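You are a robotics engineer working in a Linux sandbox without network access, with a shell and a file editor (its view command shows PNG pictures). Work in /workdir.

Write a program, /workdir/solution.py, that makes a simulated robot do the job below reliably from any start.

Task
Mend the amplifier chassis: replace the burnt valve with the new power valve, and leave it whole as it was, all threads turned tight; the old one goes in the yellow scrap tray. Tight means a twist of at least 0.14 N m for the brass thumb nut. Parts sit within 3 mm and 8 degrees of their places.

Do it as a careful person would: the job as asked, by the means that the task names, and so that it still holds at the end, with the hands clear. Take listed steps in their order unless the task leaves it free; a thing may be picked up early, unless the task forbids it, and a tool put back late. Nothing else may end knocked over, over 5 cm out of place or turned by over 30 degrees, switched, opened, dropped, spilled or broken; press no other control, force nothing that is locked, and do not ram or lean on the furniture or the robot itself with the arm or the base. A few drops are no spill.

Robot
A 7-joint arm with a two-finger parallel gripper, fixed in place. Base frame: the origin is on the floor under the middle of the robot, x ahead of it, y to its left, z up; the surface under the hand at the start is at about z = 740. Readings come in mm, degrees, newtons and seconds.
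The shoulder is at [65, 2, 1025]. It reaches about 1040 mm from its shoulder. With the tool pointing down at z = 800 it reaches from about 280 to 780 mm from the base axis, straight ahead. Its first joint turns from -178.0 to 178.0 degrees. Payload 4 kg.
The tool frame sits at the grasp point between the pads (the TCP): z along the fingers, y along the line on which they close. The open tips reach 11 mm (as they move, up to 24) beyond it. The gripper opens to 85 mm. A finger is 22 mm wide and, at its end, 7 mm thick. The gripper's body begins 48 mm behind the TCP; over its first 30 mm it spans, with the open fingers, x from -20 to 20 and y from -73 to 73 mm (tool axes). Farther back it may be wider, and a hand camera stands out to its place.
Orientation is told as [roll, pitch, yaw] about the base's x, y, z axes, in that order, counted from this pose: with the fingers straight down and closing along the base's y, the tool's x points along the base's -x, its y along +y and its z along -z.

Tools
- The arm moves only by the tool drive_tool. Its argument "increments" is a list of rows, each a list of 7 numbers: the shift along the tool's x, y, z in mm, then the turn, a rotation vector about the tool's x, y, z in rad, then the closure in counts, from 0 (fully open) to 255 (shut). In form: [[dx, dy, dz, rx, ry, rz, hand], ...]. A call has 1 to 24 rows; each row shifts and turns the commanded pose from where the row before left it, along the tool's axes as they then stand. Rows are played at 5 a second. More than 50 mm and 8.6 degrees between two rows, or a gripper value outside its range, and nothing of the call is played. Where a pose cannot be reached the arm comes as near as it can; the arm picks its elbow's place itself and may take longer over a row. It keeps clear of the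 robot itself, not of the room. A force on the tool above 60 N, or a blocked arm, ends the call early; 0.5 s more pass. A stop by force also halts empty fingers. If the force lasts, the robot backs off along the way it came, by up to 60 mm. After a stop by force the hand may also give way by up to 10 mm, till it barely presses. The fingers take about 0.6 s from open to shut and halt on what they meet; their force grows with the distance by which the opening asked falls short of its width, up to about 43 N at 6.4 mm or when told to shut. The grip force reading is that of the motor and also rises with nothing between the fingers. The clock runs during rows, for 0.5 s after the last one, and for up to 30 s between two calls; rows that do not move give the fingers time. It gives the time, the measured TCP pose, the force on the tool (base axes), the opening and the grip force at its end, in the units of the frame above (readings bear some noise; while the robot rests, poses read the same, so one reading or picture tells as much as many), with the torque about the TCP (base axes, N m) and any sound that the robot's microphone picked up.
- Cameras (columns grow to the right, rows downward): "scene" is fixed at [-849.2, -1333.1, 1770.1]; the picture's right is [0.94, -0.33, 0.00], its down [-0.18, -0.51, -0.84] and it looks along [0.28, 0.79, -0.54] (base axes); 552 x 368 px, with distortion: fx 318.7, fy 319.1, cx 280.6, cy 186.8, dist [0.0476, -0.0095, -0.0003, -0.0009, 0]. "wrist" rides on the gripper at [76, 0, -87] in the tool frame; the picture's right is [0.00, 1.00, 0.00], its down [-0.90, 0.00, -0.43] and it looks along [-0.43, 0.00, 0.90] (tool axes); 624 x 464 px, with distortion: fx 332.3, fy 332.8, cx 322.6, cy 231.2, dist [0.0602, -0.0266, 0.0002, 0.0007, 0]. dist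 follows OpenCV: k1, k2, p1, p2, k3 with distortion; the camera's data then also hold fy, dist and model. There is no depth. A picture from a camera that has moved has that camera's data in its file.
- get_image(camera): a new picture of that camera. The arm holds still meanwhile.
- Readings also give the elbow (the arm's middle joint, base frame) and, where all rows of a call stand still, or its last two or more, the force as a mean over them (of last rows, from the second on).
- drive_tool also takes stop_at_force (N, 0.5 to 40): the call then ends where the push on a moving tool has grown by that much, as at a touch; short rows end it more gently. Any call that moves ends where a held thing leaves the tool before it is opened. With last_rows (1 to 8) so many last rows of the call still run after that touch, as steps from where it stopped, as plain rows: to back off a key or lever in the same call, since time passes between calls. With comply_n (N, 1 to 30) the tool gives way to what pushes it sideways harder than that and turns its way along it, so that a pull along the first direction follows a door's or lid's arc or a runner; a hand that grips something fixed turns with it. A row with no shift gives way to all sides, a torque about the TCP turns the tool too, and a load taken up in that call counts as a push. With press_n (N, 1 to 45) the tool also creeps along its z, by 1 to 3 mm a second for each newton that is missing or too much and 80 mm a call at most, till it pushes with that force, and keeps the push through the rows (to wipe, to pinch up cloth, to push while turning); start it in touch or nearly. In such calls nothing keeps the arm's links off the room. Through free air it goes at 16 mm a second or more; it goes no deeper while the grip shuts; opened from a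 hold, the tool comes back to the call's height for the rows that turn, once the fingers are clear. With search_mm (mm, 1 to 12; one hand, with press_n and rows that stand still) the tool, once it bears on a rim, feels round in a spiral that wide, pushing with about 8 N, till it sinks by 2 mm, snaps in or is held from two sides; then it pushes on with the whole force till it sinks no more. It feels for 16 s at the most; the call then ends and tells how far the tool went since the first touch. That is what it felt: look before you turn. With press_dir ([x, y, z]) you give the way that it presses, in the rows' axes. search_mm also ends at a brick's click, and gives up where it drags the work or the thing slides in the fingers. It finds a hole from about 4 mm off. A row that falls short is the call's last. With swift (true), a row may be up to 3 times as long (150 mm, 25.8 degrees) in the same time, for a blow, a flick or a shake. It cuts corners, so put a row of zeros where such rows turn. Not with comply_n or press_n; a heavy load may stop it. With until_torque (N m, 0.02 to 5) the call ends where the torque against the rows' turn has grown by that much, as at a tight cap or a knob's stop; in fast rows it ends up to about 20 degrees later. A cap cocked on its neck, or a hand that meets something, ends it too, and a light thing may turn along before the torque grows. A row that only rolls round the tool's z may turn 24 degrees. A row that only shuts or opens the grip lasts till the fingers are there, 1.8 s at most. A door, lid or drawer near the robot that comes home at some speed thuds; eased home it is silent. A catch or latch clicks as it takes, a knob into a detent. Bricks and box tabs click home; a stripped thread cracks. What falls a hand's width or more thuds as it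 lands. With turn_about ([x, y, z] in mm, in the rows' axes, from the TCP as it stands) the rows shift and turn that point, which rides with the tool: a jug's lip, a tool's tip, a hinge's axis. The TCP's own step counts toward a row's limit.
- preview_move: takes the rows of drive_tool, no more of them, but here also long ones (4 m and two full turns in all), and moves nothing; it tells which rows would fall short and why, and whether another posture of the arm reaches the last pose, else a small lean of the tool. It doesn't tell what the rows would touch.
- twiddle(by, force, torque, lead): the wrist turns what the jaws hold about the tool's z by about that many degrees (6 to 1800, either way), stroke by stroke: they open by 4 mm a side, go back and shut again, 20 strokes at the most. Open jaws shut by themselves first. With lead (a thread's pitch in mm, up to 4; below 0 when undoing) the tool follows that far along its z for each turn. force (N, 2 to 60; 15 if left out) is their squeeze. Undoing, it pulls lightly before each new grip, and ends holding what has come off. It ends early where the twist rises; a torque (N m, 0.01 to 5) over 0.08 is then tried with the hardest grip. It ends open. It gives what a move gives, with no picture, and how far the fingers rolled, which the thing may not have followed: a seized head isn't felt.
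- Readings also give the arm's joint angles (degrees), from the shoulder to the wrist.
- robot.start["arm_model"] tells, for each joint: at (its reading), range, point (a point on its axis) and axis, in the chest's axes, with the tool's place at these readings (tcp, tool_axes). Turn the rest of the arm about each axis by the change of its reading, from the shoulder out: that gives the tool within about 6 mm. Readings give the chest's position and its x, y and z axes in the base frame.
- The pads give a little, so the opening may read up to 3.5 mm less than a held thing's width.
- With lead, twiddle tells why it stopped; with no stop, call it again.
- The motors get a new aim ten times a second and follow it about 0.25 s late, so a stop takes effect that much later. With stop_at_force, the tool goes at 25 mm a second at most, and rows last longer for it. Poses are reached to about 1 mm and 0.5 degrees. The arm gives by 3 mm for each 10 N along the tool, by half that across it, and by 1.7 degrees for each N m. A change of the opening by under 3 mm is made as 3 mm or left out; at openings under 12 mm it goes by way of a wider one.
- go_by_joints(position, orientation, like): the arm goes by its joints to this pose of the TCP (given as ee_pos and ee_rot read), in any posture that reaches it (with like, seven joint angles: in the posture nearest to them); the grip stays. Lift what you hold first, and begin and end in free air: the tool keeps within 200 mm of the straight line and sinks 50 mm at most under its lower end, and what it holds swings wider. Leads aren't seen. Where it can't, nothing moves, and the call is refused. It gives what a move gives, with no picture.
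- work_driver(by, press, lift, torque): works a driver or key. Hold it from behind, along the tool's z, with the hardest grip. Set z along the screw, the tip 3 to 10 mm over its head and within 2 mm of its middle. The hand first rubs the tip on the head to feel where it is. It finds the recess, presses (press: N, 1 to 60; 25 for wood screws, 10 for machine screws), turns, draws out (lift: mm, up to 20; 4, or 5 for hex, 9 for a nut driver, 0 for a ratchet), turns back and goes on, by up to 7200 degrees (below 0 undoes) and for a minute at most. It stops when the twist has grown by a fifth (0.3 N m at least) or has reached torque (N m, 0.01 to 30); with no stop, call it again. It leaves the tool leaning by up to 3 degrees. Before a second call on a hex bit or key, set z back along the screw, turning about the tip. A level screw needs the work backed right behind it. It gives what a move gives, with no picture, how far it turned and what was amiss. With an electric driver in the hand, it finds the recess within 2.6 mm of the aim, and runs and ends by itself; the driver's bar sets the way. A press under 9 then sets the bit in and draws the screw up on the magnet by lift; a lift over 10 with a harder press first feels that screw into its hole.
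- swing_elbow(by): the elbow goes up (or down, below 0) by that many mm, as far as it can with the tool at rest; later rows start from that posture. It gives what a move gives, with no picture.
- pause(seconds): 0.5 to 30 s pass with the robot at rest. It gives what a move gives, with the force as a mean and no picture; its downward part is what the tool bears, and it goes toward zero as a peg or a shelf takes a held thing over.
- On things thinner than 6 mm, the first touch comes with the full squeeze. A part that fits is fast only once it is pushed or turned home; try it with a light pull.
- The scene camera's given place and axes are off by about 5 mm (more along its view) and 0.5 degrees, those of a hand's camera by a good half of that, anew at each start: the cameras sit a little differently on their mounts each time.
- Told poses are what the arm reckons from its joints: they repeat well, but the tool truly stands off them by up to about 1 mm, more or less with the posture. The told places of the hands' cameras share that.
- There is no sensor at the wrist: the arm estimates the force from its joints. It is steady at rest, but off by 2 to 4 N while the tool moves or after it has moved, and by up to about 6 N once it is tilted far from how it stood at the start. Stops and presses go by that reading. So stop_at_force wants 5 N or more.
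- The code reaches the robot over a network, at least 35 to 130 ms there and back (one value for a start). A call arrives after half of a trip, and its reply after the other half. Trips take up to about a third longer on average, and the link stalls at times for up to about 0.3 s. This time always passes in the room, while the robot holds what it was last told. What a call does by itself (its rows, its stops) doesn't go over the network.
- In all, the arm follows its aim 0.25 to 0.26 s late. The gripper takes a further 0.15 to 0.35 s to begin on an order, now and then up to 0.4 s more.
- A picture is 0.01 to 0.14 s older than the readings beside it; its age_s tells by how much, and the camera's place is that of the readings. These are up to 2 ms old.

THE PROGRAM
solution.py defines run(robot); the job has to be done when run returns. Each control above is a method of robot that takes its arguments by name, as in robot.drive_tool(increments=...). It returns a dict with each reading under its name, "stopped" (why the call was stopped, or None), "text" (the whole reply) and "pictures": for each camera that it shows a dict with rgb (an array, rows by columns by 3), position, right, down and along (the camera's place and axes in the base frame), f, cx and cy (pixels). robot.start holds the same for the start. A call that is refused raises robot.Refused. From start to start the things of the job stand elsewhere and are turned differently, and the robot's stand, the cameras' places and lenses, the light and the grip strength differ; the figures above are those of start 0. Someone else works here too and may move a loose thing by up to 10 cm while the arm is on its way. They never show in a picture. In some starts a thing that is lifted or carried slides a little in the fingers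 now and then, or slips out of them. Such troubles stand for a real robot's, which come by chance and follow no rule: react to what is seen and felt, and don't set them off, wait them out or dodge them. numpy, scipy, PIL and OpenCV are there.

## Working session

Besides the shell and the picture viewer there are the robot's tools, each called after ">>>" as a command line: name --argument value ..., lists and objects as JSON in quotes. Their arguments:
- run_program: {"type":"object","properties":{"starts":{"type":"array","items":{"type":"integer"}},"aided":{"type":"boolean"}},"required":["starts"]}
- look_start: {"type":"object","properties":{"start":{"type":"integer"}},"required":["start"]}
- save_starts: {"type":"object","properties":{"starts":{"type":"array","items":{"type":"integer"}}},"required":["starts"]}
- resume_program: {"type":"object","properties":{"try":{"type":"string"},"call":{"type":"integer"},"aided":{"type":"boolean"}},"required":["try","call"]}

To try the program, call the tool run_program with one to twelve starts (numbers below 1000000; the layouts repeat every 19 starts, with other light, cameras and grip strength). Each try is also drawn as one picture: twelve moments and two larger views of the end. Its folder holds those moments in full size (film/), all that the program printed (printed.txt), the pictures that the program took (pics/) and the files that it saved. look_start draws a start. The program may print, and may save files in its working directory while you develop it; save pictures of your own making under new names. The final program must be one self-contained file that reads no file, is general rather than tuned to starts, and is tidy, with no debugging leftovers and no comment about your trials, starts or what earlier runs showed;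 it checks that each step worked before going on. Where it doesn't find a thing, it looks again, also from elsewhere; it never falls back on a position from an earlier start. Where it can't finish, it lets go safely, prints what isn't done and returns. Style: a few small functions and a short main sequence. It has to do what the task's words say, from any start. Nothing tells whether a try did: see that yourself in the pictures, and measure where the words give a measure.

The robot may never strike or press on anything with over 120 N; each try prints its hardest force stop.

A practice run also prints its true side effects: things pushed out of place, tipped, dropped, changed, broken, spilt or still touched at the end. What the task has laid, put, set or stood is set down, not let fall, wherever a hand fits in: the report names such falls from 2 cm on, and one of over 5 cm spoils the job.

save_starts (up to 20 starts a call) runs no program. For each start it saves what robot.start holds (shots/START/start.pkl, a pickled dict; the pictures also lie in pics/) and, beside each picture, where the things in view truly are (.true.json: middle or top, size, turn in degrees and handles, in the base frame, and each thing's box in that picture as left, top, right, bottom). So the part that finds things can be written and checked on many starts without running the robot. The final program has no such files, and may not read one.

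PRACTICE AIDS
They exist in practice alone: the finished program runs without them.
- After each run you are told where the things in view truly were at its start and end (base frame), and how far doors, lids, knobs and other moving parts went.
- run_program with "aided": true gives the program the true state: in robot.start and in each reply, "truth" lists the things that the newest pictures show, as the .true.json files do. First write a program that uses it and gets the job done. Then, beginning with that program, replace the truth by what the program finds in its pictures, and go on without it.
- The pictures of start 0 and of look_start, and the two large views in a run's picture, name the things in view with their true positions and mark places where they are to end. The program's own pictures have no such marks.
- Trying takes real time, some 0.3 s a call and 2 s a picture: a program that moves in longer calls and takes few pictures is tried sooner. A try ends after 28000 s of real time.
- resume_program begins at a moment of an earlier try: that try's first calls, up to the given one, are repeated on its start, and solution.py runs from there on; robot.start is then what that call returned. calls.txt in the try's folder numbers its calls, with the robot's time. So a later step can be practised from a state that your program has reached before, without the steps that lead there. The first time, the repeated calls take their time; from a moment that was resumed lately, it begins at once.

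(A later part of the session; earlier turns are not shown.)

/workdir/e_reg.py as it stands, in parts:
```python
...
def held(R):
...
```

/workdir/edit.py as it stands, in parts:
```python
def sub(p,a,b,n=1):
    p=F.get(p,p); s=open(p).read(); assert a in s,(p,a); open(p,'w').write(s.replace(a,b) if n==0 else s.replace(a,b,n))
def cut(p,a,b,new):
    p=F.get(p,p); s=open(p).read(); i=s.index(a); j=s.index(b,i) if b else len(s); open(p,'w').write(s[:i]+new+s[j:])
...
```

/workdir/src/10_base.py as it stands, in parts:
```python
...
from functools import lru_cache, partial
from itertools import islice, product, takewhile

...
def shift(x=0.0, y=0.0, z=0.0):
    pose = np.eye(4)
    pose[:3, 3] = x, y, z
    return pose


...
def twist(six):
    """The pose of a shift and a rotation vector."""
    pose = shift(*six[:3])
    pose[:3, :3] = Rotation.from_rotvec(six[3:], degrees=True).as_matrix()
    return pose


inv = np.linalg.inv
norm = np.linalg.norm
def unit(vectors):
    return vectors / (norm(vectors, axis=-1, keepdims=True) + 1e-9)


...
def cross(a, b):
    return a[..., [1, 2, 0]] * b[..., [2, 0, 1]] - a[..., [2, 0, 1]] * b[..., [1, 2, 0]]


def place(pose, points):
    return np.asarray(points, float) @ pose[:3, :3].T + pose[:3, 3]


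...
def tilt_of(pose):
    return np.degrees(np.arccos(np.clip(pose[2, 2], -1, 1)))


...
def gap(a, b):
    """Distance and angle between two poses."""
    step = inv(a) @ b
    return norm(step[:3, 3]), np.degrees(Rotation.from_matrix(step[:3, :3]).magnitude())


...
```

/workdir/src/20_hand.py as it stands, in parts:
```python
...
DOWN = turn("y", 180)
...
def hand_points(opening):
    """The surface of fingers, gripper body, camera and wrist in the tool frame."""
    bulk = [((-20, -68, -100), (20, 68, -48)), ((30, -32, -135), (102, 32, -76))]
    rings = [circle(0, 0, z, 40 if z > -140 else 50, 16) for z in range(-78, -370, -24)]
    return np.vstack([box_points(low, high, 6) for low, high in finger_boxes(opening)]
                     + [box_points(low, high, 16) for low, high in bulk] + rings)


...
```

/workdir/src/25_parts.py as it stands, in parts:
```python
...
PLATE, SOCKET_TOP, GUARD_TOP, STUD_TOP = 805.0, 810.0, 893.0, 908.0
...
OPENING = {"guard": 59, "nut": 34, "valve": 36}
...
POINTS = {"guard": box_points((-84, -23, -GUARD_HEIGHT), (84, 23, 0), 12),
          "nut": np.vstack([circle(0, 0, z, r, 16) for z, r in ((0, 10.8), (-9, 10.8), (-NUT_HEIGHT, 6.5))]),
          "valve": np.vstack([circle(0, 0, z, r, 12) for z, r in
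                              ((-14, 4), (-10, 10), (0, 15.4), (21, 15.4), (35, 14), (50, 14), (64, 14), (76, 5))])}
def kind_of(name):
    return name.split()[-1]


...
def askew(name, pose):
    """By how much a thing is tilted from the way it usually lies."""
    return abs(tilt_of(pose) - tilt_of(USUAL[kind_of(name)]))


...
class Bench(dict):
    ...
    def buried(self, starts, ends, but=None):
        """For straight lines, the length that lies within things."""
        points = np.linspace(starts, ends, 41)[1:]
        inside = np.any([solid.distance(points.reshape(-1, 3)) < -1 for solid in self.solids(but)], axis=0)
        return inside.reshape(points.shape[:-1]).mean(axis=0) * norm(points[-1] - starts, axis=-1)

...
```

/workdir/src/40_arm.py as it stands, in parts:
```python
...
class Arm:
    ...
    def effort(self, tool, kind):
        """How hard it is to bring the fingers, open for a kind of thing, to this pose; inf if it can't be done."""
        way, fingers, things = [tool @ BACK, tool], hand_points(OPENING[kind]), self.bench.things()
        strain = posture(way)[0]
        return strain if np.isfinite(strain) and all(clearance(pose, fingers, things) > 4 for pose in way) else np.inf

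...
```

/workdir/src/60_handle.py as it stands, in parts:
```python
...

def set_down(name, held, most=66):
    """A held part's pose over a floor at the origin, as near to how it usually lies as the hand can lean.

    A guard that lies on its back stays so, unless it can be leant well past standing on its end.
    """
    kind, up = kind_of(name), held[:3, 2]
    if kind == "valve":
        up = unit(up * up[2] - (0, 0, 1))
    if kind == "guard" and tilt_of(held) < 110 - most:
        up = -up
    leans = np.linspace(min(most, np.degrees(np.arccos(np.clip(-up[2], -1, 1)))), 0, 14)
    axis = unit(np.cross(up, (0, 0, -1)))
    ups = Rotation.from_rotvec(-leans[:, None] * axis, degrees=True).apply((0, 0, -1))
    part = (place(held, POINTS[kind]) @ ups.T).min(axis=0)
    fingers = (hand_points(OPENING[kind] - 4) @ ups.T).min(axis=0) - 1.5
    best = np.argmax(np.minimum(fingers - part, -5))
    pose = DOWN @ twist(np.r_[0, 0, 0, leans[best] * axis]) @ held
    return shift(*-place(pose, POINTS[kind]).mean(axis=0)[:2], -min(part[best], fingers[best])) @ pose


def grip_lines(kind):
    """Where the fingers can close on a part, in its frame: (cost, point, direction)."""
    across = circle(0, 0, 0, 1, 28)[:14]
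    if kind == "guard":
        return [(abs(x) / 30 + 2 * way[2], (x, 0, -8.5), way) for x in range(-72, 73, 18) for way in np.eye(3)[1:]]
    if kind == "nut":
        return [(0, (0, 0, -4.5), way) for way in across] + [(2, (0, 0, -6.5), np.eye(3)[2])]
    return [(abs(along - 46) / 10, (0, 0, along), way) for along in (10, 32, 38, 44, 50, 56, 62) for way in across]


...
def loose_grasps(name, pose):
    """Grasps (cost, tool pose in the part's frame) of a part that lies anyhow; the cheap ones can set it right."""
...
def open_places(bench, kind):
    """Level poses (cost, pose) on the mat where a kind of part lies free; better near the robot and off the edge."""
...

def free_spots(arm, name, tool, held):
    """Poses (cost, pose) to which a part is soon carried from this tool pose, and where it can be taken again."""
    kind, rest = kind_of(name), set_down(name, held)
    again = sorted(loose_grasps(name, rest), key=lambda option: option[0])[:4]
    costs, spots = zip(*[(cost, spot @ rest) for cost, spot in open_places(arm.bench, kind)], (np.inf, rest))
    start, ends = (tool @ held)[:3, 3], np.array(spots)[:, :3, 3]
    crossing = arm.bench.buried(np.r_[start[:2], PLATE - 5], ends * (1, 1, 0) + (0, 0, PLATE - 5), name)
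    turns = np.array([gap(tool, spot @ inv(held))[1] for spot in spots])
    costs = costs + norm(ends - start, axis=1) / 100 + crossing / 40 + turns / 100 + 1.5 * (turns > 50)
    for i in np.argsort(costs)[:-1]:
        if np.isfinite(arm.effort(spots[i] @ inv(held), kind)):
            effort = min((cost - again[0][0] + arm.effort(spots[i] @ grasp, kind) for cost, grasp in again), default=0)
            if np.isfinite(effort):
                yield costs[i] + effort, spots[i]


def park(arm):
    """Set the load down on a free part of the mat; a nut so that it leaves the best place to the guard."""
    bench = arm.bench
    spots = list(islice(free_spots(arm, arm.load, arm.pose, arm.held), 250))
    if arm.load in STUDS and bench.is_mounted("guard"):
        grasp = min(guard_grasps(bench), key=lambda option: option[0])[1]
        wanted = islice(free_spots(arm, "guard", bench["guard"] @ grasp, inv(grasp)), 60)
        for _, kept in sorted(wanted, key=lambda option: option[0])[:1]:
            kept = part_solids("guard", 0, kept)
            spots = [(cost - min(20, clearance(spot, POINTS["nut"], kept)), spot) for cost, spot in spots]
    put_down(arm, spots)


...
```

```bash
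cd /workdir && cat src/70_job.py; cat build.sh; cat mock4.py; cat edit.py
```

```text
# ---------------------------------------------------------------- the new valve

def standing_grasps(sides):
    return [(abs(side) / 20 + abs(lean - 20) / 15 + (along - 46) / 8, valve_grasp(along, side, lean))
            for side in sides for lean in (15, 20, 25, 35, 45) for along in (46, 50, 54, 58)]


def plugging_grasps(bench):
    """Grasps that show the camera the stripe and leave the hand room at the socket."""
    solids = chassis_solids(bench["chassis"]) + Bench.shapes["valve"](bench["good valve"])
    fingers, grasps = hand_points(OPENING["valve"]), []
    for cost, grasp in standing_grasps(range(-50, 51, 10)):
        tool = bench.seat("new valve") @ grasp
        room = min(clearance(pose, fingers, solids) for pose in steps_between(tool, tool @ BACK, 14))
        if room > 2.5:
            grasps.append((cost + posture([raised(tool, 40), tool])[0] + 0.6 * max(0, 6 - room), grasp))
    return [(cost, grasp) for cost, grasp in grasps if np.isfinite(cost)]


def check_stripe(arm):
    """Measure how the upright valve sits in the fingers, with its stripe if that is in sight; gives the view."""
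    view = check_load(arm)
    striped = with_stripe(view, arm.carried)
    if striped is not None:
        arm.hold(arm.load, striped)
    return view


def stand_in_block(arm):
    """Stand the held valve in its block, turned as far as the arm allows to where it is easily taken for the socket."""
    block, grasps = arm.bench["block"], sorted(plugging_grasps(arm.bench), key=lambda option: option[0])[:50]
    places = [flat(*block[:2, 3], yaw, BLOCK_TOP) for yaw in range(0, 360, 10)]
    hover(arm, [(0, pose) for pose in places], 45)
    check_stripe(arm)
    efforts = [(min(cost + arm.effort(pose @ grasp, "valve") for cost, grasp in grasps), pose) for pose in places]
    seat = hover(arm, [(min(cost + gap(pose, other)[1] / 4 for cost, other in efforts), pose) for pose in places], 45)
    for _ in range(3):
        seen = BLOCK.sight(check_load(arm), block, 12)
        arm.bench["block"] = block = block if seen is None else seen
        seat[:2, 3] = block[:2, 3]
        if lower(arm, seat, 18, 4):
            return arm.release()
        arm.move(arm.carrying(raised(seat, 45)), 5)
    raise Failed("the new valve does not go into its block")


def put_by(arm):
    """Free the hand: the new valve goes into its block if it can, anything else onto the mat."""
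    if arm.load == "new valve" and stands_up(inv(arm.held)):
        with suppress(Failed):
            stand_in_block(arm)
    if arm.load:
        park(arm)


def ready_spare(arm):
    """Get the new valve to stand in its block so that it can be taken for the socket; gives the grasps for that."""
    bench, name = arm.bench, "new valve"
    grasps = plugging_grasps(bench)
    for _ in range(8):
        locate(arm, name)
        if is_over(bench[name], bench["block"]) and plan_grasp(arm, name, grasps) is not None:
            return grasps
        standing = is_upright(bench[name])
        take(arm, name, standing_grasps(range(-180, 180, 10)) if standing else loose_grasps(name, bench[name]))
        put_by(arm)
    raise Failed("the new valve could not be set upright")


def push_home(arm, socket):
    """Push the held valve down the rest of its way; tells if it is home."""
    for force in (32, 40):
        if 1.5 < height_over(arm, socket) < 12.5 and "snap" in arm.press(force):
            break
    return height_over(arm, socket) < 2.5


def plug_in(arm):
    """Push the held valve into the socket, stripe to the front and a little to the back so that its key clears."""
    socket = arm.bench.seat("new valve")
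    hover(arm, [(0, socket)], 45)
    for aside in ((0, 1.2), (0, 2.2), (1, 1.2), (-1, 1.2), (0, 0), (0, 1.2, 3), (0, 1.2, -3)):
        seat = SOCKET.sight(check_stripe(arm), socket, 10)
        if seat is None:
            raise Failed("the socket is not where it should be")
        room = clearance(arm.carrying(seat), hand_points(round(arm.width)), arm.bench.things())
        if place(inv(arm.held), (0, 0, 15))[2] > 62 or room < -1:
            raise Failed("the new valve has shifted too far in the fingers")
        touch_down(arm, seat @ flat(*aside), 17)
        if push_home(arm, seat):
            check_load(arm)
            arm.settle(arm.carrying(flat(*seat[:2, 3], yaw_of(arm.carried), arm.carried[2, 3])))
            return arm.release()
        arm.move(raised(arm.pose, 40 - height_over(arm, seat)), 4)
    raise Failed("the new valve does not go into its socket")


def fit_spare(arm):
    """Plug the new valve into the free socket and see that it stands home and upright; if not, push it so."""
    bench, name = arm.bench, "new valve"
    if not bench.is_mounted(name):
        take(arm, name, ready_spare(arm))
        plug_in(arm)
    for tilt in (2.5, 4, 6):
        locate(arm, name)
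        if not bench.is_mounted(name):
            break
        if bench[name][2, 3] < SOCKET_TOP + 2 and tilt_of(bench[name]) < tilt:
            return
        reach_for(arm, name, standing_grasps(range(-90, 91, 10)))
        arm.grip(0)
        arm.hold(name, bench[name])
        arm.settle(arm.carrying(flat(*arm.carried[:2, 3], yaw_of(arm.carried), arm.carried[2, 3])))
        arm.press(32)
        arm.release()
    raise Failed("the new valve is not home in its socket")


# ---------------------------------------------------------------- the burnt valve

def tray_places(arm):
    """Poses (cost, pose) for the held valve on the tray's floor, level or with one end a little raised."""
    tray = arm.bench["tray"]
    for rest in (set_down(arm.load, arm.held, lean) for lean in range(25, 70, 10)):
        for yaw in range(0, 360, 10):
            pose = flat(*tray[:2, 3], yaw_of(tray) + yaw, TRAY_FLOOR) @ rest
            if askew(arm.load, pose) < 25 and clearance(pose, POINTS["valve"], tray_solids(tray)[1:]) > 4:
                yield askew(arm.load, pose) / 5, pose


def scrap(arm):
    """Pull the burnt valve, or pick it up, until it is seen to lie in the tray."""
    bench, name = arm.bench, "burnt valve"
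    for _ in range(4):
        find_tray(arm)
        if not bench.is_mounted(name):
            locate(arm, name)
        if np.all(np.abs(place(inv(bench["tray"]) @ bench[name], [(0, 0, 0), (0, 0, 64)])) < (60, 45, 20)):
            return
        upright = [(abs(side) / 60 + (45 - lean) / 5 + (along - 48) / 8, valve_grasp(along, side, lean))
                   for side in range(-180, 180, 10) for lean in (25, 35, 45) for along in (48, 52, 56)]
        take(arm, name, upright if is_upright(bench[name]) else loose_grasps(name, bench[name]))
        find_tray(arm)
        put_down(arm, tray_places(arm))
    raise Failed("the burnt valve does not stay in the tray")


def remove_burnt_valve(arm):
    """Scrap the burnt valve; if it is out and gets lost from sight, it is looked for again at the end."""
    with suppress(Missing):
        scrap(arm)
    if arm.bench.is_mounted("burnt valve"):
        raise Failed("the burnt valve is still in its socket")


# ---------------------------------------------------------------- guard and nuts

def guard_grasps(bench):
    grasps = top_grasp("guard", 0), top_grasp("guard", 180)
    return [(min(posture([bench.seat("guard") @ grasp])[0], 50), grasp) for grasp in grasps]


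def remove_guard(arm):
    if arm.bench.is_mounted("guard"):
        take(arm, "guard", [(cost, raised(grasp, -9)) for cost, grasp in guard_grasps(arm.bench)])
        park(arm)
    lay_out(arm, "guard", guard_grasps)
    if arm.bench.is_mounted("guard"):
        raise Failed("the guard is still on its studs")


def fit_guard(arm):
    bench = arm.bench
    lay_out(arm, "guard", guard_grasps)
    if not bench.is_mounted("guard"):
        take(arm, "guard", guard_grasps(bench))
        seat = hover(arm, [(yaw, bench.seat("guard") @ turn("z", yaw)) for yaw in (0, 180)], 45)
        check_load(arm)
        if not lower(arm, seat, 22, 2.5):
            arm.move(raised(arm.pose, 30), 5)
            raise Failed("the guard does not go onto its studs")
        arm.release()


def turning_grasp(bench, name, sense):
    """The grasp of a nut from which the wrist has a whole swing left in that sense."""
    return top_grasp(name, outward(bench.seat(name)) - 60 * sense - yaw_of(bench[name]))


def nut_grasps(name, bench):
    return [(abs(off) / 40, turn("z", off) @ turning_grasp(bench, name, 1)) for off in range(-180, 180, 15)]


def unscrew(arm, name):
    """Turn a nut up its stud till it comes off in the fingers."""
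    bench = arm.bench
    reach_for(arm, name, [(0, turning_grasp(bench, name, -1))])
    while bench[name][2, 3] < NUT_TOP + THREAD - PITCH:
        arm.spin(-1)
        bench[name] = raised(bench[name], PITCH * SWING / 360)
    if not any("come off" in arm.twiddle(-720) for _ in range(2)):
        arm.grip(OPENING["nut"])
        arm.draw_back()
        raise Failed(f"the {name} does not come off")
    arm.opening = 0
    arm.hold(name, arm.pose @ inv(top_grasp(name, 0)))
    lift(arm)


def remove_nut(arm, name):
    """Undo a nut and park it; one that falls out of reach may have to wait till the chassis is open."""
    if arm.bench.is_mounted(name):
        unscrew(arm, name)
        park(arm)
    with suppress(Missing):
        lay_out(arm, name, partial(nut_grasps, name))
    if arm.bench.is_mounted(name):
        raise Failed(f"the {name} is still on its stud")


def gather_nuts(arm):
    for name in STUDS:
        if abs(lowest(name, arm.bench[name]) - MAT) > 2 or askew(name, arm.bench[name]) > 1:
            lay_out(arm, name, partial(nut_grasps, name))


def set_on_stud(arm, name):
    """Bring a nut onto the start of its thread and leave the open fingers round it."""
    bench = arm.bench
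    take(arm, name, nut_grasps(name, bench))
    stud = raised(bench.seat(name), THREAD)
    seat = hover(arm, [(0, flat(*stud[:2, 3], yaw_of(hand(outward(stud) - 60) @ arm.held), stud[2, 3]))], 35)
    check_load(arm)
    if not lower(arm, seat, 13, 3):
        arm.move(raised(arm.pose, 30), 5)
        raise Failed(f"the {name} does not go onto its stud")
    bench[name], arm.load = flat(*arm.carried[:2, 3], 0, stud[2, 3]), None
    arm.grip(WIDTH["nut"] + 10)
    arm.settle(bench[name] @ turning_grasp(bench, name, 1))


def tighten(arm, name):
    """Turn the nut between the fingers down until a further twist no longer moves it."""
    bench = arm.bench
    while bench[name][2, 3] > NUT_TOP + 1.2 * PITCH:
        arm.spin(1)
        bench[name] = raised(bench[name], -PITCH * SWING / 360)
    bench[name] = flat(*bench[name][:2, 3], 0, NUT_TOP)
    tight = False
    for _ in range(8):
        was_tight, tight = tight, "torque" in arm.twiddle(720, torque=TIGHT)
        if was_tight and tight and abs(arm.state["fingers rolled"]) < 90:
            return arm.draw_back()
        if arm.width < WIDTH["nut"] / 2:
            break
        arm.move(raised(arm.pose, NUT_TOP + GRIP_HEIGHT["nut"] - arm.pose[2, 3]))
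    arm.draw_back()
    raise Failed(f"the {name} does not get tight")


def fit_nut(arm, name):
    lay_out(arm, name, partial(nut_grasps, name))
    if arm.bench.is_mounted(name):
        reach_for(arm, name, [(0, turning_grasp(arm.bench, name, 1))])
    else:
        set_on_stud(arm, name)
    tighten(arm, name)


# ---------------------------------------------------------------- the job

def attempt(arm, step):
    """Do a step; if it fails, look where the chassis is now, free the hand and go on from the state reached."""
    for left in range(5, -1, -1):
        try:
            put_by(arm)
            return step(arm)
        except (Failed, arm.robot.Refused) as failure:
            print(f"Trouble: {failure}.")
            if not left:
                raise
        if step is not survey:
            with suppress(Failed, arm.robot.Refused):
                find_chassis(arm)


def hands_clear(arm):
    """Set down what is held, where it is if there is no better place, and go up."""
    with suppress(Failed, arm.robot.Refused):
        put_by(arm)
    if arm.load:
        arm.move(raised(arm.pose, TABLE - lowest(arm.load, arm.carried)), 5, stop_at_force=7)
        arm.release()
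    arm.go_up()
    arm.move(raised(arm.pose, 40))


def run(robot):
    arm = Arm(robot, Bench())
    steps = [("find the things", survey),
             ("stand the new valve ready", ready_spare),
             *[(f"take off the {name}", partial(remove_nut, name=name)) for name in STUDS],
             ("take off the guard", remove_guard),
             ("tell which valve is burnt", tell_valves_apart),
             ("take out the burnt valve", remove_burnt_valve),
             ("have both nuts at hand", gather_nuts),
             ("plug in the new valve", fit_spare),
             ("put the guard back", fit_guard),
             *[(f"tighten the {name}", partial(fit_nut, name=name)) for name in STUDS],
             ("see the burnt valve lie in the tray", scrap)]
    try:
        while steps:
            attempt(arm, steps[0][1])
            del steps[0]
        print("The amplifier is mended.")
    except (Failed, robot.Refused):
        print("Not done: " + "; ".join(task for task, _ in steps) + ".")
    with suppress(Failed, robot.Refused):
        hands_clear(arm)
#!/bin/bash
# build.sh [extra files]  -> solution.py
cd /workdir; cat src/[0-9]*.py "$@" > solution.py; python3 -m py_compile solution.py && python3 smoke.py 2>&1 | tail -4
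"""guard lying on its back (or side) at random places: mock4.py seed count roll"""
from mock import *
import mock
rng=np.random.default_rng(int(sys.argv[1])); roll=float(sys.argv[3])
for n in range(int(sys.argv[2])):
    i=int(rng.integers(19)); world(i); r=Robot(i); OUT.clear(); t0=time.time()
    W['new valve']=W['block']@turn('z',0)
    arm=Arm(r,Bench()); mock.survey(arm); b=arm.bench; b['new valve']=W['new valve']; arm.go_up()
    del b['guard']
    for nm in STUDS:
        P=[p for c,p in open_places(b,'nut') if c<1.5]; W[nm]=b[nm]=b.rest(nm,raised(P[rng.integers(len(P))],30),760)
    while True:
        p=W['board']@flat(rng.uniform(-280,280),rng.uniform(-130,120),rng.uniform(0,360),30)@turn('x',roll)
        p=b.rest('guard',p,752)
        if clearance(p,POINTS['guard'],b.things(floor=MAT))>3 and norm(p[:2,3]-W['chassis'][:2,3])<230: break
    W['guard']=b['guard']=p
    try: lay_out(arm,'guard',guard_grasps)
    except Failed as e: OUT.append('FAILED '+str(e))
    print(i,place(inv(W['chassis']),p[:3,3])[:2].round(),'cpu %.0f'%(time.time()-t0),' | '.join(OUT).replace('guard','').replace('take','T'),flush=True)
def sub(p,a,b,n=1):
    p=F.get(p,p); s=open(p).read(); assert a in s,(p,a); open(p,'w').write(s.replace(a,b) if n==0 else s.replace(a,b,n))
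def cut(p,a,b,new):
    p=F.get(p,p); s=open(p).read(); i=s.index(a); j=s.index(b,i) if b else len(s); open(p,'w').write(s[:i]+new+s[j:])
F=dict(B='src/10_base.py',R='src/20_hand.py',P='src/25_parts.py',V='src/30_view.py',A='src/40_arm.py',F='src/50_find.py',H='src/60_handle.py',J='src/70_job.py')
```

```bash
cd /workdir && cat mock.py; cat dev_drop.py; cat devtail.py; ls runs | tail -30
```

```text
"""planning check without the simulator: mock.py LAYOUT[,stripe[,flip]] ..."""
import sys,time,json
from dev import *
exec(compile(''.join(open(f).read() for f in sorted(glob.glob('/workdir/src/[0-9]*.py'))),'solution.py','exec'))
W={}; OUT=[]
AX={1:-177,3:-5,6:120,8:-57,13:-1,16:5,17:-38}
def world(i,stripe=0,flipdome=0):
    t=things(i); b=true_board(i)
    if 'amplifier board' in t: c,y=t['amplifier board'][0]; b=flat(*c[:2],y)
    if i==6: b=flat(*place(flat(437,469,-47),(-200,-122,0))[:2],-47)
    b=raised(b,MAT); W.clear(); W['board']=b; W['block']=b@BLOCK_ON_BOARD
    c,y=t['red valve guard'][0]; W['chassis']=ch=flat(*c[:2],y,PLATE)
    c,y=t['yellow scrap tray inside'][0]; W['tray']=flat(*c[:2],y,770)
    c,y=t['spare'][0]
    W['new valve']=flat(*W['block'][:2,3],y,BLOCK_TOP) if c[2]>780 else flat(*c[:2],AX.get(i,y+85+190*flipdome),765.1)@LYING@turn('z',stripe)
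    W['guard']=ch@shift(z=GUARD_TOP-PLATE); W['burnt valve']=ch@shift(28,0,5); W['good valve']=ch@shift(-28,0,5)
    for n,x in STUDS.items(): W[n]=ch@shift(x,0,NUT_TOP-PLATE)
class Robot:
    class Refused(Exception): pass
    def __init__(s,i):
        st=pickle.load(open(f'shots/{i}/start.pkl','rb')); s.start=st; s.cmd=tool_of(st['ee_pos'],st['ee_rot']); s.w=85.3; s.q=np.array(st['joint angles']); s.t=0; s.n=0; s.shut=21
    def reply(s,stopped=None,**k):
        s.n+=1
        return dict(ee_pos=s.cmd[:3,3].tolist(),ee_rot=Rotation.from_matrix((s.cmd@DOWN)[:3,:3]).as_euler('xyz',degrees=True),gripper_width=s.w,stopped=stopped,text='snap',**{'joint angles':s.q,'fingers rolled':10},**k)
    def drive_tool(s,increments,stop_at_force=None,**o):
        assert len(increments)<=24; json.dumps([increments,o])
        for r in increments:
            assert norm(r[:3])<=50 and (np.degrees(norm(r[3:6]))<=8.6 or (norm(r[:5])<1e-9 and np.degrees(abs(r[5]))<=24)) and 0<=r[6]<=255,r
            new=s.cmd@twist(np.r_[r[:3],np.degrees(r[3:6])])
            qs=joint_angles([new],np.arange(-60,61,10))[:,0]; ok=np.all((qs>JOINT_LOW)&(qs<JOINT_HIGH),axis=1)
            if not ok.any(): print('   SHORT',new[:3,3],sys._getframe(2).f_code.co_name,sys._getframe(3).f_code.co_name); return s.reply('fell short')
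            d=np.where(ok,np.abs(np.nan_to_num(qs)-s.q).max(1),1e9)
            if d.min()>60: print('   JUMP',s.q,qs[d.argmin()],sys._getframe(2).f_code.co_name,sys._getframe(3).f_code.co_name)
            s.q=qs[d.argmin()]; s.cmd=new; s.t+=.2
            s.w=85.3*(1-r[6]/255) if r[6]<255 else s.shut
        s.t+=.5
        if stop_at_force==7 and ARM.load:
            s.cmd=raised(s.cmd,5 if sys._getframe(2).f_code.co_name=='put_down' else 3); return s.reply('touch')
        return s.reply()
    def go_by_joints(s,position,orientation,like):
        json.dumps([position,orientation,like])
        if mast_room(np.linspace(s.q,like,12)).min()<-20: print('   REFUSED',s.q.round(),np.round(like)); raise s.Refused('mast')
        s.cmd=tool_of(position,orientation); s.t+=np.abs(s.q-like).max()/20+.5; s.q=np.array(like); return s.reply()
    def twiddle(s,by,**o):
        json.dumps([by,o]); s.t+=25; s.w=21 if by<0 else 31
        return s.reply('it has come off' if by<0 else 'the torque')
class V:
    def __init__(s,arm): s.camera=arm.pose@CAMERA
Arm.look=lambda self,past_load=False:V(self)
_hold,_rel,_reach,_lift=Arm.hold,Arm.release,reach_for,lift
HELD=[None]; DROP={}
def hold(self,name,pose):
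    if self.load is None: HELD[0]=inv(self.pose)@(W[name] if 'valve' in name else pose)
    _hold(self,name,pose)
def settled(n,p):
    """how a part that is let go comes to rest"""
    k=kind_of(n)
    if k=='valve' and (is_upright(p) or p[2,3]>800): return p
    if k=='valve':
        a=bearing(p[:2,2]); c=place(p,(0,0,31)); q=flat(*c[:2],a,765.1+4*(norm(c[:2]-W['tray'][:2,3])<50))@LYING; roll=bearing((inv(q)@p)[:2,0]); return q@turn('z',roll)
    if k=='nut':
        t=tilt_of(p); t=0 if t<36 else 47 if t<62 else 90 if t<142 else 180
        return ARM.bench.rest(n,shift(*place(p,(0,0,-6.5)))@turn('z',bearing(p[:2,2]) if t%180 else yaw_of(p))@turn('y',t)@shift(z=6.5),lowest(n,p)+5) if not ARM.bench.is_mounted(n) else p
    if ARM.bench.is_mounted(n): return p
    t=tilt_of(p); q=flat(*place(p,(0,0,-8.5))[:2],yaw_of(p),800)
    roll=0 if t<65 else 180 if t>120 else 90*np.sign(p[2,1])
    return ARM.bench.rest(n,q@turn('x',roll)@shift(z=8.5),755)
def rel(self):
    n=self.load; pose=self.pose@HELD[0]; tool=self.pose
    p=place(inv(W['board']),self.carried[:3,3]); OUT.append(f'put {n.split()[0]}({p[0]:.0f},{p[1]:.0f})t{180-tilt_of(tool):.0f}'+(f' askew{askew(n,pose):.0f}' if askew(n,pose)>8 and not is_upright(pose)|('valve' not in n) or 'valve' not in n and askew(n,pose)>8 else ''))
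    _rel(self); W[n]=settled(n,pose)
def reach_for(arm,name,grasps):
    _reach(arm,name,grasps); g=inv(arm.bench[name])@arm.pose
    arm.robot.shut=np.ptp(place(inv(g),POINTS[kind_of(name)])[:,1])-1.5
    if 'valve' in name or askew(name,arm.bench[name])>5: OUT.append(f'take {name.split()[0]} lean{180-tilt_of(g):.0f} tilt{180-tilt_of(arm.pose):.0f} z{place(g,(0,0,15))[2]:.0f}')
def lift(arm):
    _lift(arm); n=arm.load
    if n in DROP and DROP[n][0]==0:
        W[n]=DROP.pop(n)[1]; arm.load=None; arm.bench[n]=W[n]; OUT.append('DROP '+n); raise Failed('dropped')
    if n in DROP: DROP[n][0]-=1
Arm.hold,Arm.release=hold,rel
def find(arm,kind,guess):
    arm.view_of(guess[:3,3],kind.distance); return W[kind.name]
def find_lying(arm,name):
    p=W[name]; arm.view_of((p@inv(USUAL[kind_of(name)]))[:3,3],PARTS[name].distance)
    if askew(name,p)>5: arm.view_of(p[:3,3],PARTS[name].distance,30)
    if 'valve' in name: return p@turn('z',77)
    return p
def sight(view,name,pose):
    if name=='new valve' and is_upright(pose) and not is_upright(W[name]): raise Failed('x')
    return pose
def with_stripe(view,valve):
    v=ARM.pose@HELD[0] if ARM.load else W['new valve']
    return valve@turn('z',bearing((inv(valve)@v)[:2,0])) if abs(wrap(bearing(place(inv(v),view.camera[:3,3]))+90))<65 else None
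Kind.search=lambda self,view,guess,half:iter([(1,guess)])
Kind.sight=lambda self,view,guess,half:guess
def fit_pose(views,outline,guesses,*a):
    if sys._getframe(1).f_code.co_name=='find_in_socket': n=sys._getframe(1).f_locals['name']; return W[n],1.*is_upright(W[n])
    if sys._getframe(1).f_code.co_name=='find_in_block': return guesses[0],1.*is_upright(W['new valve'])
    return guesses[0],1
def survey(arm):
    b=arm.bench; arm.view_of(W['board'][:3,3],560)
    for n in ('board','chassis'): b[n]=W[n]
    b['guard']=W['guard']; find(arm,CHASSIS,b['chassis'])
    near=min(map(b.seat,STUDS),key=lambda p:norm(p[:2,3]))
    for side,height in ((60,140),(60,55),(-60,55),(-120,110)): arm.travel(shift(*near[:3,3])@shift(z=height)@hand(outward(near)+side))
    b.update(W); b['new valve']=b['block']
def tell_valves_apart(arm): arm.view_of(arm.bench.on_chassis(0,GUARD_TOP)[:3,3],200)
_init=Arm.__init__
def init(self,*a):
    global ARM
    _init(self,*a); ARM=self
Arm.__init__=init
if __name__=='__main__':
  for a in sys.argv[1:]:
    i,stripe,fl=(list(map(int,a.split(',')))+[0,0])[:3]
    world(i,stripe,fl); r=Robot(i); OUT.clear(); t0=time.time()
    run(r)
    print(a,f'sim {r.t:.0f} calls {r.n} cpu {time.time()-t0:.0f}',' | '.join(OUT if len(OUT)<18 else OUT[:9]+OUT[-1:]),flush=True)


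# ---- practice only: let things fall on their way, to exercise the recovery
import random as _rnd
CHANCE={'nut':0.4,'guard':0.5,'valve':0.0}; LEFT=[3]
FUSE=[None]
_move,_bj,_lift,_release=Arm.move,Arm.by_joints,lift,Arm.release
def _let_fall(self,rows):
    name=self.load; FUSE[0]=None; LEFT[0]-=1
    self.state=self.robot.drive_tool(increments=rows); self.aim=self.pose
    log('PRINT DROP',name,'from',place(inv(self.bench['chassis']),self.carried[:3,3]).round())
    self.opening=0; r=dict(self.robot.drive_tool(increments=[self.row()]*2)); r['stopped']='left the tool'
    self.note(r)
def _move2(self,pose,step=35,**o):
    if not self.load or FUSE[0] is None: return _move(self,pose,step,**o)
    way=steps_between(self.aim,pose,step)
    for k,(a,b) in enumerate(zip(way,way[1:])):
        FUSE[0]-=max(gap(a@self.held,b@self.held)[0],gap(a,b)[1])
        if FUSE[0]<=0 and k<18 and 'stop_at_force' not in o:
            rows=[self.row(inv(c)@d) for c,d in zip(way[:k],way[1:k+1])]; self.opening=self.width+9
            rows+=[self.row(inv(c)@d) for c,d in zip(way[k:k+2],way[k+1:k+3])]+[self.row()]*2
            _let_fall(self,rows)
    return _move(self,pose,step,**o)
def _bj2(self,pose,q,splits=2):
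    if not self.load or FUSE[0] is None or splits==0: return _bj(self,pose,q,splits)
    far=max(gap(self.carried,pose@self.held)[0],gap(self.pose,pose)[1])
    if FUSE[0]<far:
        qq=self.joints+(q-self.joints)*max(FUSE[0],0)/far; FUSE[0]=None
        _bj(self,tool_pose(qq),qq); self.opening=self.width+9; _let_fall(self,[self.row()]*3)
    FUSE[0]-=far
    return _bj(self,pose,q,splits)
def lift(arm):
    FUSE[0]=None; _lift(arm)
    if LEFT[0]>0 and _rnd.random()<CHANCE[kind_of(arm.load)]: FUSE[0]=_rnd.uniform(0,330)
def _release2(self): FUSE[0]=None; _release(self)
Arm.move,Arm.by_joints,Arm.release=_move2,_bj2,_release2
_run=run
def run(robot):
    _rnd.seed(str(robot.start['ee_pos'])+str(robot.start['pictures']['wrist']['f']))
    _run(robot)


# ---- development logging
import pickle as _pk, sys as _sys, time as _time
np.set_printoptions(precision=2,suppress=True,linewidth=200)
_look=Arm.look; _note=Arm.note; _N=[0]; _T=[None]; _L=open('log.txt','w',buffering=1)
_W0=_time.time()
def log(*a): _L.write(' '.join(map(str,a))+'\n')
def _chain(n=4):
    f=_sys._getframe(2); out=[]
    while f and len(out)<n:
        if f.f_code.co_name not in ('<lambda>','run','_look2','_note2','_run_code','<module>','<listcomp>','attempt','main') and not f.f_code.co_name.startswith('_'): out.append(f.f_code.co_name)
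        f=f.f_back
    return '<'.join(out)
def _look2(self,past_load=False):
    r=self.robot.get_image(camera='wrist'); pic=r['pictures']['wrist']; _T[0]=r.get('truth')
    tag=_chain()
    _pk.dump(dict(pic={k:v for k,v in pic.items()},tool=self.pose,w=self.width,mount=self.mount,truth=_T[0],tag=tag,bench=dict(self.bench),load=self.load,held=self.held),open(f'v{_N[0]:03d}.pkl','wb'))
    log(f'  [look {_N[0]}] {tag}'); _N[0]+=1
    b=[list(product(*zip(low,high))) for low,high in finger_boxes(self.width)]+(self.load_points() if past_load else [])
    return View(pic,self.mount,[place(self.pose,p) for p in b])
def _note2(self,r):
    keys=('time_s','ee_pos','ee_rot','contact_force','torque','gripper_width','grip_force','joint angles','elbow','chest','joints allow','mean force')
    extra=' | '.join(l[:160] for l in r['text'].split('\n') if not l.startswith(keys))
    log('    t%.0f'%r['time_s'],'W%.0f'%(_time.time()-_W0),_chain(3),r['ee_pos'],r['ee_rot'],'F',r['contact_force'],'Tz',r['torque'][2],'w',r['gripper_width'],'q',np.int32(r['joint angles']).tolist(),extra)
    return _note(self,r)
Arm.look=_look2; Arm.note=_note2
def truth(name):
    return [t for t in (_T[0] or []) if name in t['name']]
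def tr(name):
    for t in truth(name): log('      TRUE',t['name'],t.get('centre',t.get('top')),t.get('yaw'),t.get('tilt'))
def xyz(p): return None if p is None else '%.1f %.1f %.1f yaw %.1f z-axis %s'%(*p[:3,3],yaw_of(p),p[:3,2].round(3))
import builtins as _b
def print(*a): log('PRINT',*a); _b.print(*a)
_locate=locate
def locate(arm,name):
    _locate(arm,name); p=arm.bench[name]; log('LOCATED',name,'chassis',place(inv(arm.bench['chassis']),p[:3,3]).round(),'board',place(inv(arm.bench['board']),p[:3,3]).round(),'tilt %.0f'%tilt_of(p))
022_start159
022_start160
022_start161
022_start162
022_start163
023_start152
023_start153
023_start154
023_start155
023_start156
023_start157
023_start158
023_start159
023_start160
023_start161
023_start162
023_start163
024_start153
025_start164
025_start165
025_start166
025_start167
025_start168
025_start169
025_start170
025_start171
025_start172
025_start173
025_start174
025_start175
```

```bash
cd /workdir && python3 - <<'E'
from edit import *
cut('H','def set_down(','def grip_lines','''def set_down(name, held, most=80):
    """A held part's pose over a floor at the origin, as near to how it usually lies as the hand can lean.

    A guard on its back stays so, unless it can be leant well past standing on its end to tip onto its feet.
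    """
    kind, up = kind_of(name), held[:3, 2]
    if kind == "valve":
        up = unit(up * up[2] - (0, 0, 1))
    if kind == "guard" and tilt_of(held) < 115 - most:
        up = -up
    leans = np.linspace(min(most, np.degrees(np.arccos(np.clip(-up[2], -1, 1)))), 0, 14)
    axis = unit(np.cross(up, (0, 0, -1)))
    ups = Rotation.from_rotvec(-leans[:, None] * axis, degrees=True).apply((0, 0, -1))
    part = (place(held, POINTS[kind]) @ ups.T).min(axis=0)
    fingers = (hand_points(OPENING[kind] - 4) @ ups.T).min(axis=0) - 1.5
    best = np.argmax(np.minimum(fingers - part, -5))
    pose = DOWN @ twist(np.r_[0, 0, 0, leans[best] * axis]) @ held
    x, y, _ = place(pose, POINTS[kind]).mean(axis=0)
    tipping = 84 * (np.sign(pose[0, 0]) - pose[0, 0]) * np.sign(pose[2, 0]) if kind == "guard" else 0
    return shift(-x - tipping, -y, -min(part[best], fingers[best])) @ pose


''')
cut('H','def free_spots(','def park','''def free_spots(arm, name, tool, held, most=80):
    """Poses (cost, pose) to which a part is soon carried from this tool pose, and where it is easily taken again."""
    kind, rest = kind_of(name), set_down(name, held, most)
    again = sorted(loose_grasps(name, rest), key=lambda option: option[0])[:4]
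    costs, spots = zip(*[(cost, spot @ rest) for cost, spot in open_places(arm.bench, kind)], (np.inf, rest))
    start, ends = (tool @ held)[:3, 3], np.array(spots)[:, :3, 3]
    crossing = arm.bench.buried(np.r_[start[:2], PLATE - 5], ends * (1, 1, 0) + (0, 0, PLATE - 5), name)
    turns = np.array([gap(tool, spot @ inv(held))[1] for spot in spots])
    costs = costs + norm(ends - start, axis=1) / 100 + crossing / 40 + turns / 100 + 1.5 * (turns > 50)
    for i in np.argsort(costs)[:-1]:
        if np.isfinite(arm.effort(spots[i] @ inv(held), kind)):
            efforts = [cost - again[0][0] + arm.effort(spots[i] @ grasp, kind) for cost, grasp in again]
            yield costs[i] + min(20, *efforts, 20) + askew(name, rest) / 8, spots[i]


''')
sub('H','''    spots = list(islice(free_spots(arm, arm.load, arm.pose, arm.held), 250))
''','''    spots = chain(*[free_spots(arm, arm.load, arm.pose, arm.held, most) for most in (80, 66, 45, 20)])
    spots = list(islice(spots, 250))
''')
sub('H','min(20, *efforts, 20)','min([20, *efforts])')
sub('B','import islice,','import chain, islice,')
sub('mock.py',"roll=0 if t<65 else 180 if t>120 else 90*np.sign(p[2,1])","roll=90*np.sign(p[2,1]) if abs(p[2,1])>.85 else 0 if t<90 else 180\n    q=shift(*(unit(p[:2,0])*84*(1-norm(p[:2,0]))*np.sign(p[2,0])))@q")
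E
(OMP_NUM_THREADS=1 timeout 550 python3 mock4.py 1 20 180 > m4a.txt 2>&1 &  OMP_NUM_THREADS=1 timeout 550 python3 mock4.py 2 20 90 > m4b.txt 2>&1; wait); cat m4a.txt m4b.txt
```

```text
8 [165.  -7.] cpu 47 T  lean133 tilt47 z-14 | put (120,55)t20 askew153 | T  lean180 tilt0 z-8 | put (-260,50)t0 askew180 | T  lean180 tilt0 z-8 | put (-260,50)t0 askew180 | T  lean180 tilt0 z-8 | put (-260,50)t0 askew180 | T  lean180 tilt0 z-8 | put (-260,50)t0 askew180 | FAILED the  could not be laid the right way up
   JUMP [ -9.32  23.41  24.15 128.52  10.63  -6.46 -24.6 ] [-28.14  17.31   0.   126.23  87.91   8.46 -99.26] go_up travel
18 [-210.  -20.] cpu 29 T  lean143 tilt37 z-13 | put (-222,-110)t74 askew69 | put (-160,-110)t12 | put (-180,-110)t12
3 [-107. -104.] cpu 13 T  lean133 tilt47 z-14 | put (-220,-110)t80 askew53
2 [-113. -136.] cpu 38 T  lean133 tilt47 z-14 | put (85,110)t20 askew153 | T  lean143 tilt37 z-13 | put (81,110)t20 askew163 | T  lean143 tilt37 z-13 | put (81,110)t20 askew163 | T  lean143 tilt37 z-13 | put (81,110)t20 askew163 | T  lean143 tilt37 z-13 | put (81,110)t20 askew163 | FAILED the  could not be laid the right way up
7 [-209.   -7.] cpu 9 T  lean180 tilt0 z-8 | FAILED no place for the  is in reach
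17 [-169.  -83.] cpu 27 T  lean180 tilt0 z-8 | put (-180,-90)t0 askew180 | T  lean133 tilt47 z-14 | put (-180,-90)t80 askew53
5 [-64. 165.] cpu 24 T  lean168 tilt12 z-10 | put (-200,10)t12 askew180 | T  lean133 tilt47 z-14 | put (-100,110)t80 askew53
3 [-214.   27.] cpu 27 T  lean180 tilt0 z-8 | put (-260,50)t0 askew180 | T  lean133 tilt47 z-14 | put (60,-110)t80 askew53 | put (-260,-4)t20 askew17
6 [-56. 189.] cpu 35 T  lean180 tilt0 z-8 | put (-240,-10)t0 askew180 | T  lean143 tilt37 z-13 | put (-240,-9)t20 askew163 | T  lean133 tilt47 z-14 | put (-240,-5)t20 askew153 | T  lean133 tilt47 z-14 | put (-240,-5)t20 askew153 | T  lean133 tilt47 z-14 | put (-240,-5)t20 askew153 | FAILED the  could not be laid the right way up
11 [  42. -141.] cpu 9 T  lean143 tilt37 z-13 | put (33,-110)t80 askew63
0 [ 53. 215.] cpu 11 T  lean143 tilt37 z-13 | put (-26,97)t80 askew63
4 [-215.  -32.] cpu 4 FAILED the  is out of reach
7 [  84. -126.] cpu 18 T  lean180 tilt0 z-8 | put (100,-50)t0 askew180 | T  lean133 tilt47 z-14 | put (120,-45)t20 askew153 | FAILED the  is out of reach
16 [180. -46.] cpu 29 T  lean133 tilt47 z-14 | put (77,55)t20 askew153 | T  lean133 tilt47 z-14 | put (77,55)t20 askew153 | T  lean133 tilt47 z-14 | put (77,55)t20 askew153 | T  lean133 tilt47 z-14 | put (77,55)t20 askew153 | T  lean133 tilt47 z-14 | put (77,55)t20 askew153 | FAILED the  could not be laid the right way up
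10 [104. -89.] cpu 17 T  lean122 tilt58 z-14 | put (120,-23)t80 askew42 | put (-200,110)t0
9 [198. 110.] cpu 31 T  lean168 tilt12 z-10 | put (60,110)t12 askew180 | T  lean143 tilt37 z-13 | put (-153,90)t80 askew63 | put (-160,90)t0
8 [-151.  166.] cpu 41 T  lean133 tilt47 z-14 | put (120,55)t20 askew153 | T  lean180 tilt0 z-8 | put (-180,110)t0 askew180 | T  lean180 tilt0 z-8 | put (-180,110)t0 askew180 | T  lean180 tilt0 z-8 | put (-180,110)t0 askew180 | T  lean180 tilt0 z-8 | put (-180,110)t0 askew180 | FAILED the  could not be laid the right way up
3 [156.  99.] cpu 43 T  lean168 tilt12 z-10 | put (-260,-50)t12 askew180 | T  lean180 tilt0 z-8 | put (-260,-50)t0 askew180 | T  lean180 tilt0 z-8 | put (-260,-50)t0 askew180 | T  lean180 tilt0 z-8 | put (-260,-50)t0 askew180 | T  lean180 tilt0 z-8 | put (-260,-50)t0 askew180 | FAILED the  could not be laid the right way up
11 [-170.  149.] cpu 39 T  lean143 tilt37 z-13 | put (-260,-9)t20 askew163 | T  lean133 tilt47 z-14 | put (-260,-5)t20 askew153 | T  lean133 tilt47 z-14 | put (-260,-5)t20 askew153 | T  lean133 tilt47 z-14 | put (-260,-5)t20 askew153 | T  lean133 tilt47 z-14 | put (-260,-5)t20 askew153 | FAILED the  could not be laid the right way up
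8 [169. -42.] cpu 41 T  lean180 tilt0 z-8 | put (-260,50)t0 askew180 | T  lean180 tilt0 z-8 | put (-260,50)t0 askew180 | T  lean180 tilt0 z-8 | put (-260,50)t0 askew180 | T  lean180 tilt0 z-8 | put (-260,50)t0 askew180 | T  lean180 tilt0 z-8 | put (-260,50)t0 askew180 | FAILED the  could not be laid the right way up
15 [ 141. -155.] cpu 42 T  lean90 tilt25 z-9 | put (108,-22)t20 askew110 | T  lean90 tilt25 z-8 | put (108,-22)t20 askew110 | T  lean90 tilt25 z-8 | put (108,-22)t20 askew110 | T  lean90 tilt25 z-8 | put (108,-22)t20 askew110 | T  lean90 tilt25 z-8 | put (108,-22)t20 askew110 | FAILED the  could not be laid the right way up
5 [ 44. 142.] cpu 6 FAILED the  is out of reach
2 [-127.  -79.] cpu 30 T  lean90 tilt37 z-9 | put (112,-67)t20 askew110 | T  lean143 tilt37 z-13 | put (120,-31)t20 askew163 | T  lean143 tilt37 z-13 | put (120,-31)t20 askew163 | T  lean143 tilt37 z-13 | put (120,-31)t20 askew163 | T  lean143 tilt37 z-13 | put (120,-31)t20 askew163 | FAILED the  could not be laid the right way up
7 [  33. -132.] cpu 38 T  lean90 tilt25 z-8 | put (112,-42)t20 askew110 | T  lean90 tilt25 z-8 | put (112,-42)t20 askew110 | T  lean90 tilt25 z-8 | put (112,-42)t20 askew110 | T  lean90 tilt25 z-8 | put (112,-42)t20 askew110 | T  lean90 tilt25 z-8 | put (112,-42)t20 askew110 | FAILED the  could not be laid the right way up
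18 [-219.  -36.] cpu 32 T  lean90 tilt25 z-8 | put (-172,-102)t20 askew110 | T  lean90 tilt25 z-9 | put (-172,-102)t20 askew110 | T  lean90 tilt25 z-9 | put (-172,-102)t20 askew110 | T  lean90 tilt25 z-9 | put (-172,-102)t20 askew110 | T  lean90 tilt25 z-8 | put (-172,-102)t20 askew110 | FAILED the  could not be laid the right way up
8 [229.   2.] cpu 42 T  lean90 tilt25 z-8 | put (112,22)t20 askew110 | T  lean90 tilt37 z-8 | put (112,47)t20 askew110 | T  lean122 tilt58 z-14 | put (120,43)t20 askew142 | T  lean180 tilt0 z-8 | put (-260,50)t0 askew180 | T  lean180 tilt0 z-8 | put (-260,50)t0 askew180 | FAILED the  could not be laid the right way up
5 [-70. 184.] cpu 46 T  lean90 tilt25 z-9 | put (-177,61)t20 askew110 | T  lean90 tilt25 z-9 | put (-177,61)t20 askew110 | T  lean90 tilt25 z-9 | put (-177,61)t20 askew110 | T  lean90 tilt25 z-9 | put (-177,61)t20 askew110 | T  lean90 tilt25 z-9 | put (-177,61)t20 askew110 | FAILED the  could not be laid the right way up
1 [-162.  -82.] cpu 43 T  lean90 tilt25 z-9 | put (-183,61)t20 askew110 | T  lean90 tilt25 z-8 | put (-183,61)t20 askew110 | T  lean90 tilt25 z-8 | put (-183,61)t20 askew110 | T  lean90 tilt25 z-8 | put (-183,61)t20 askew110 | T  lean90 tilt25 z-8 | put (-183,61)t20 askew110 | FAILED the  could not be laid the right way up
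Traceback (most recent call last):
  File "/workdir/mock4.py", line 11, in <module>
    P=[p for c,p in open_places(b,'nut') if c<1.5]; W[nm]=b[nm]=b.rest(nm,raised(P[rng.integers(len(P))],30),760)
                                                                                   ~~~~~~~~~~~~^^^^^^^^
  File "numpy/random/_generator.pyx", line 677, in numpy.random._generator.Generator.integers
  File "numpy/random/_bounded_integers.pyx", line 1334, in numpy.random._bounded_integers._rand_int64
ValueError: high <= 0
```

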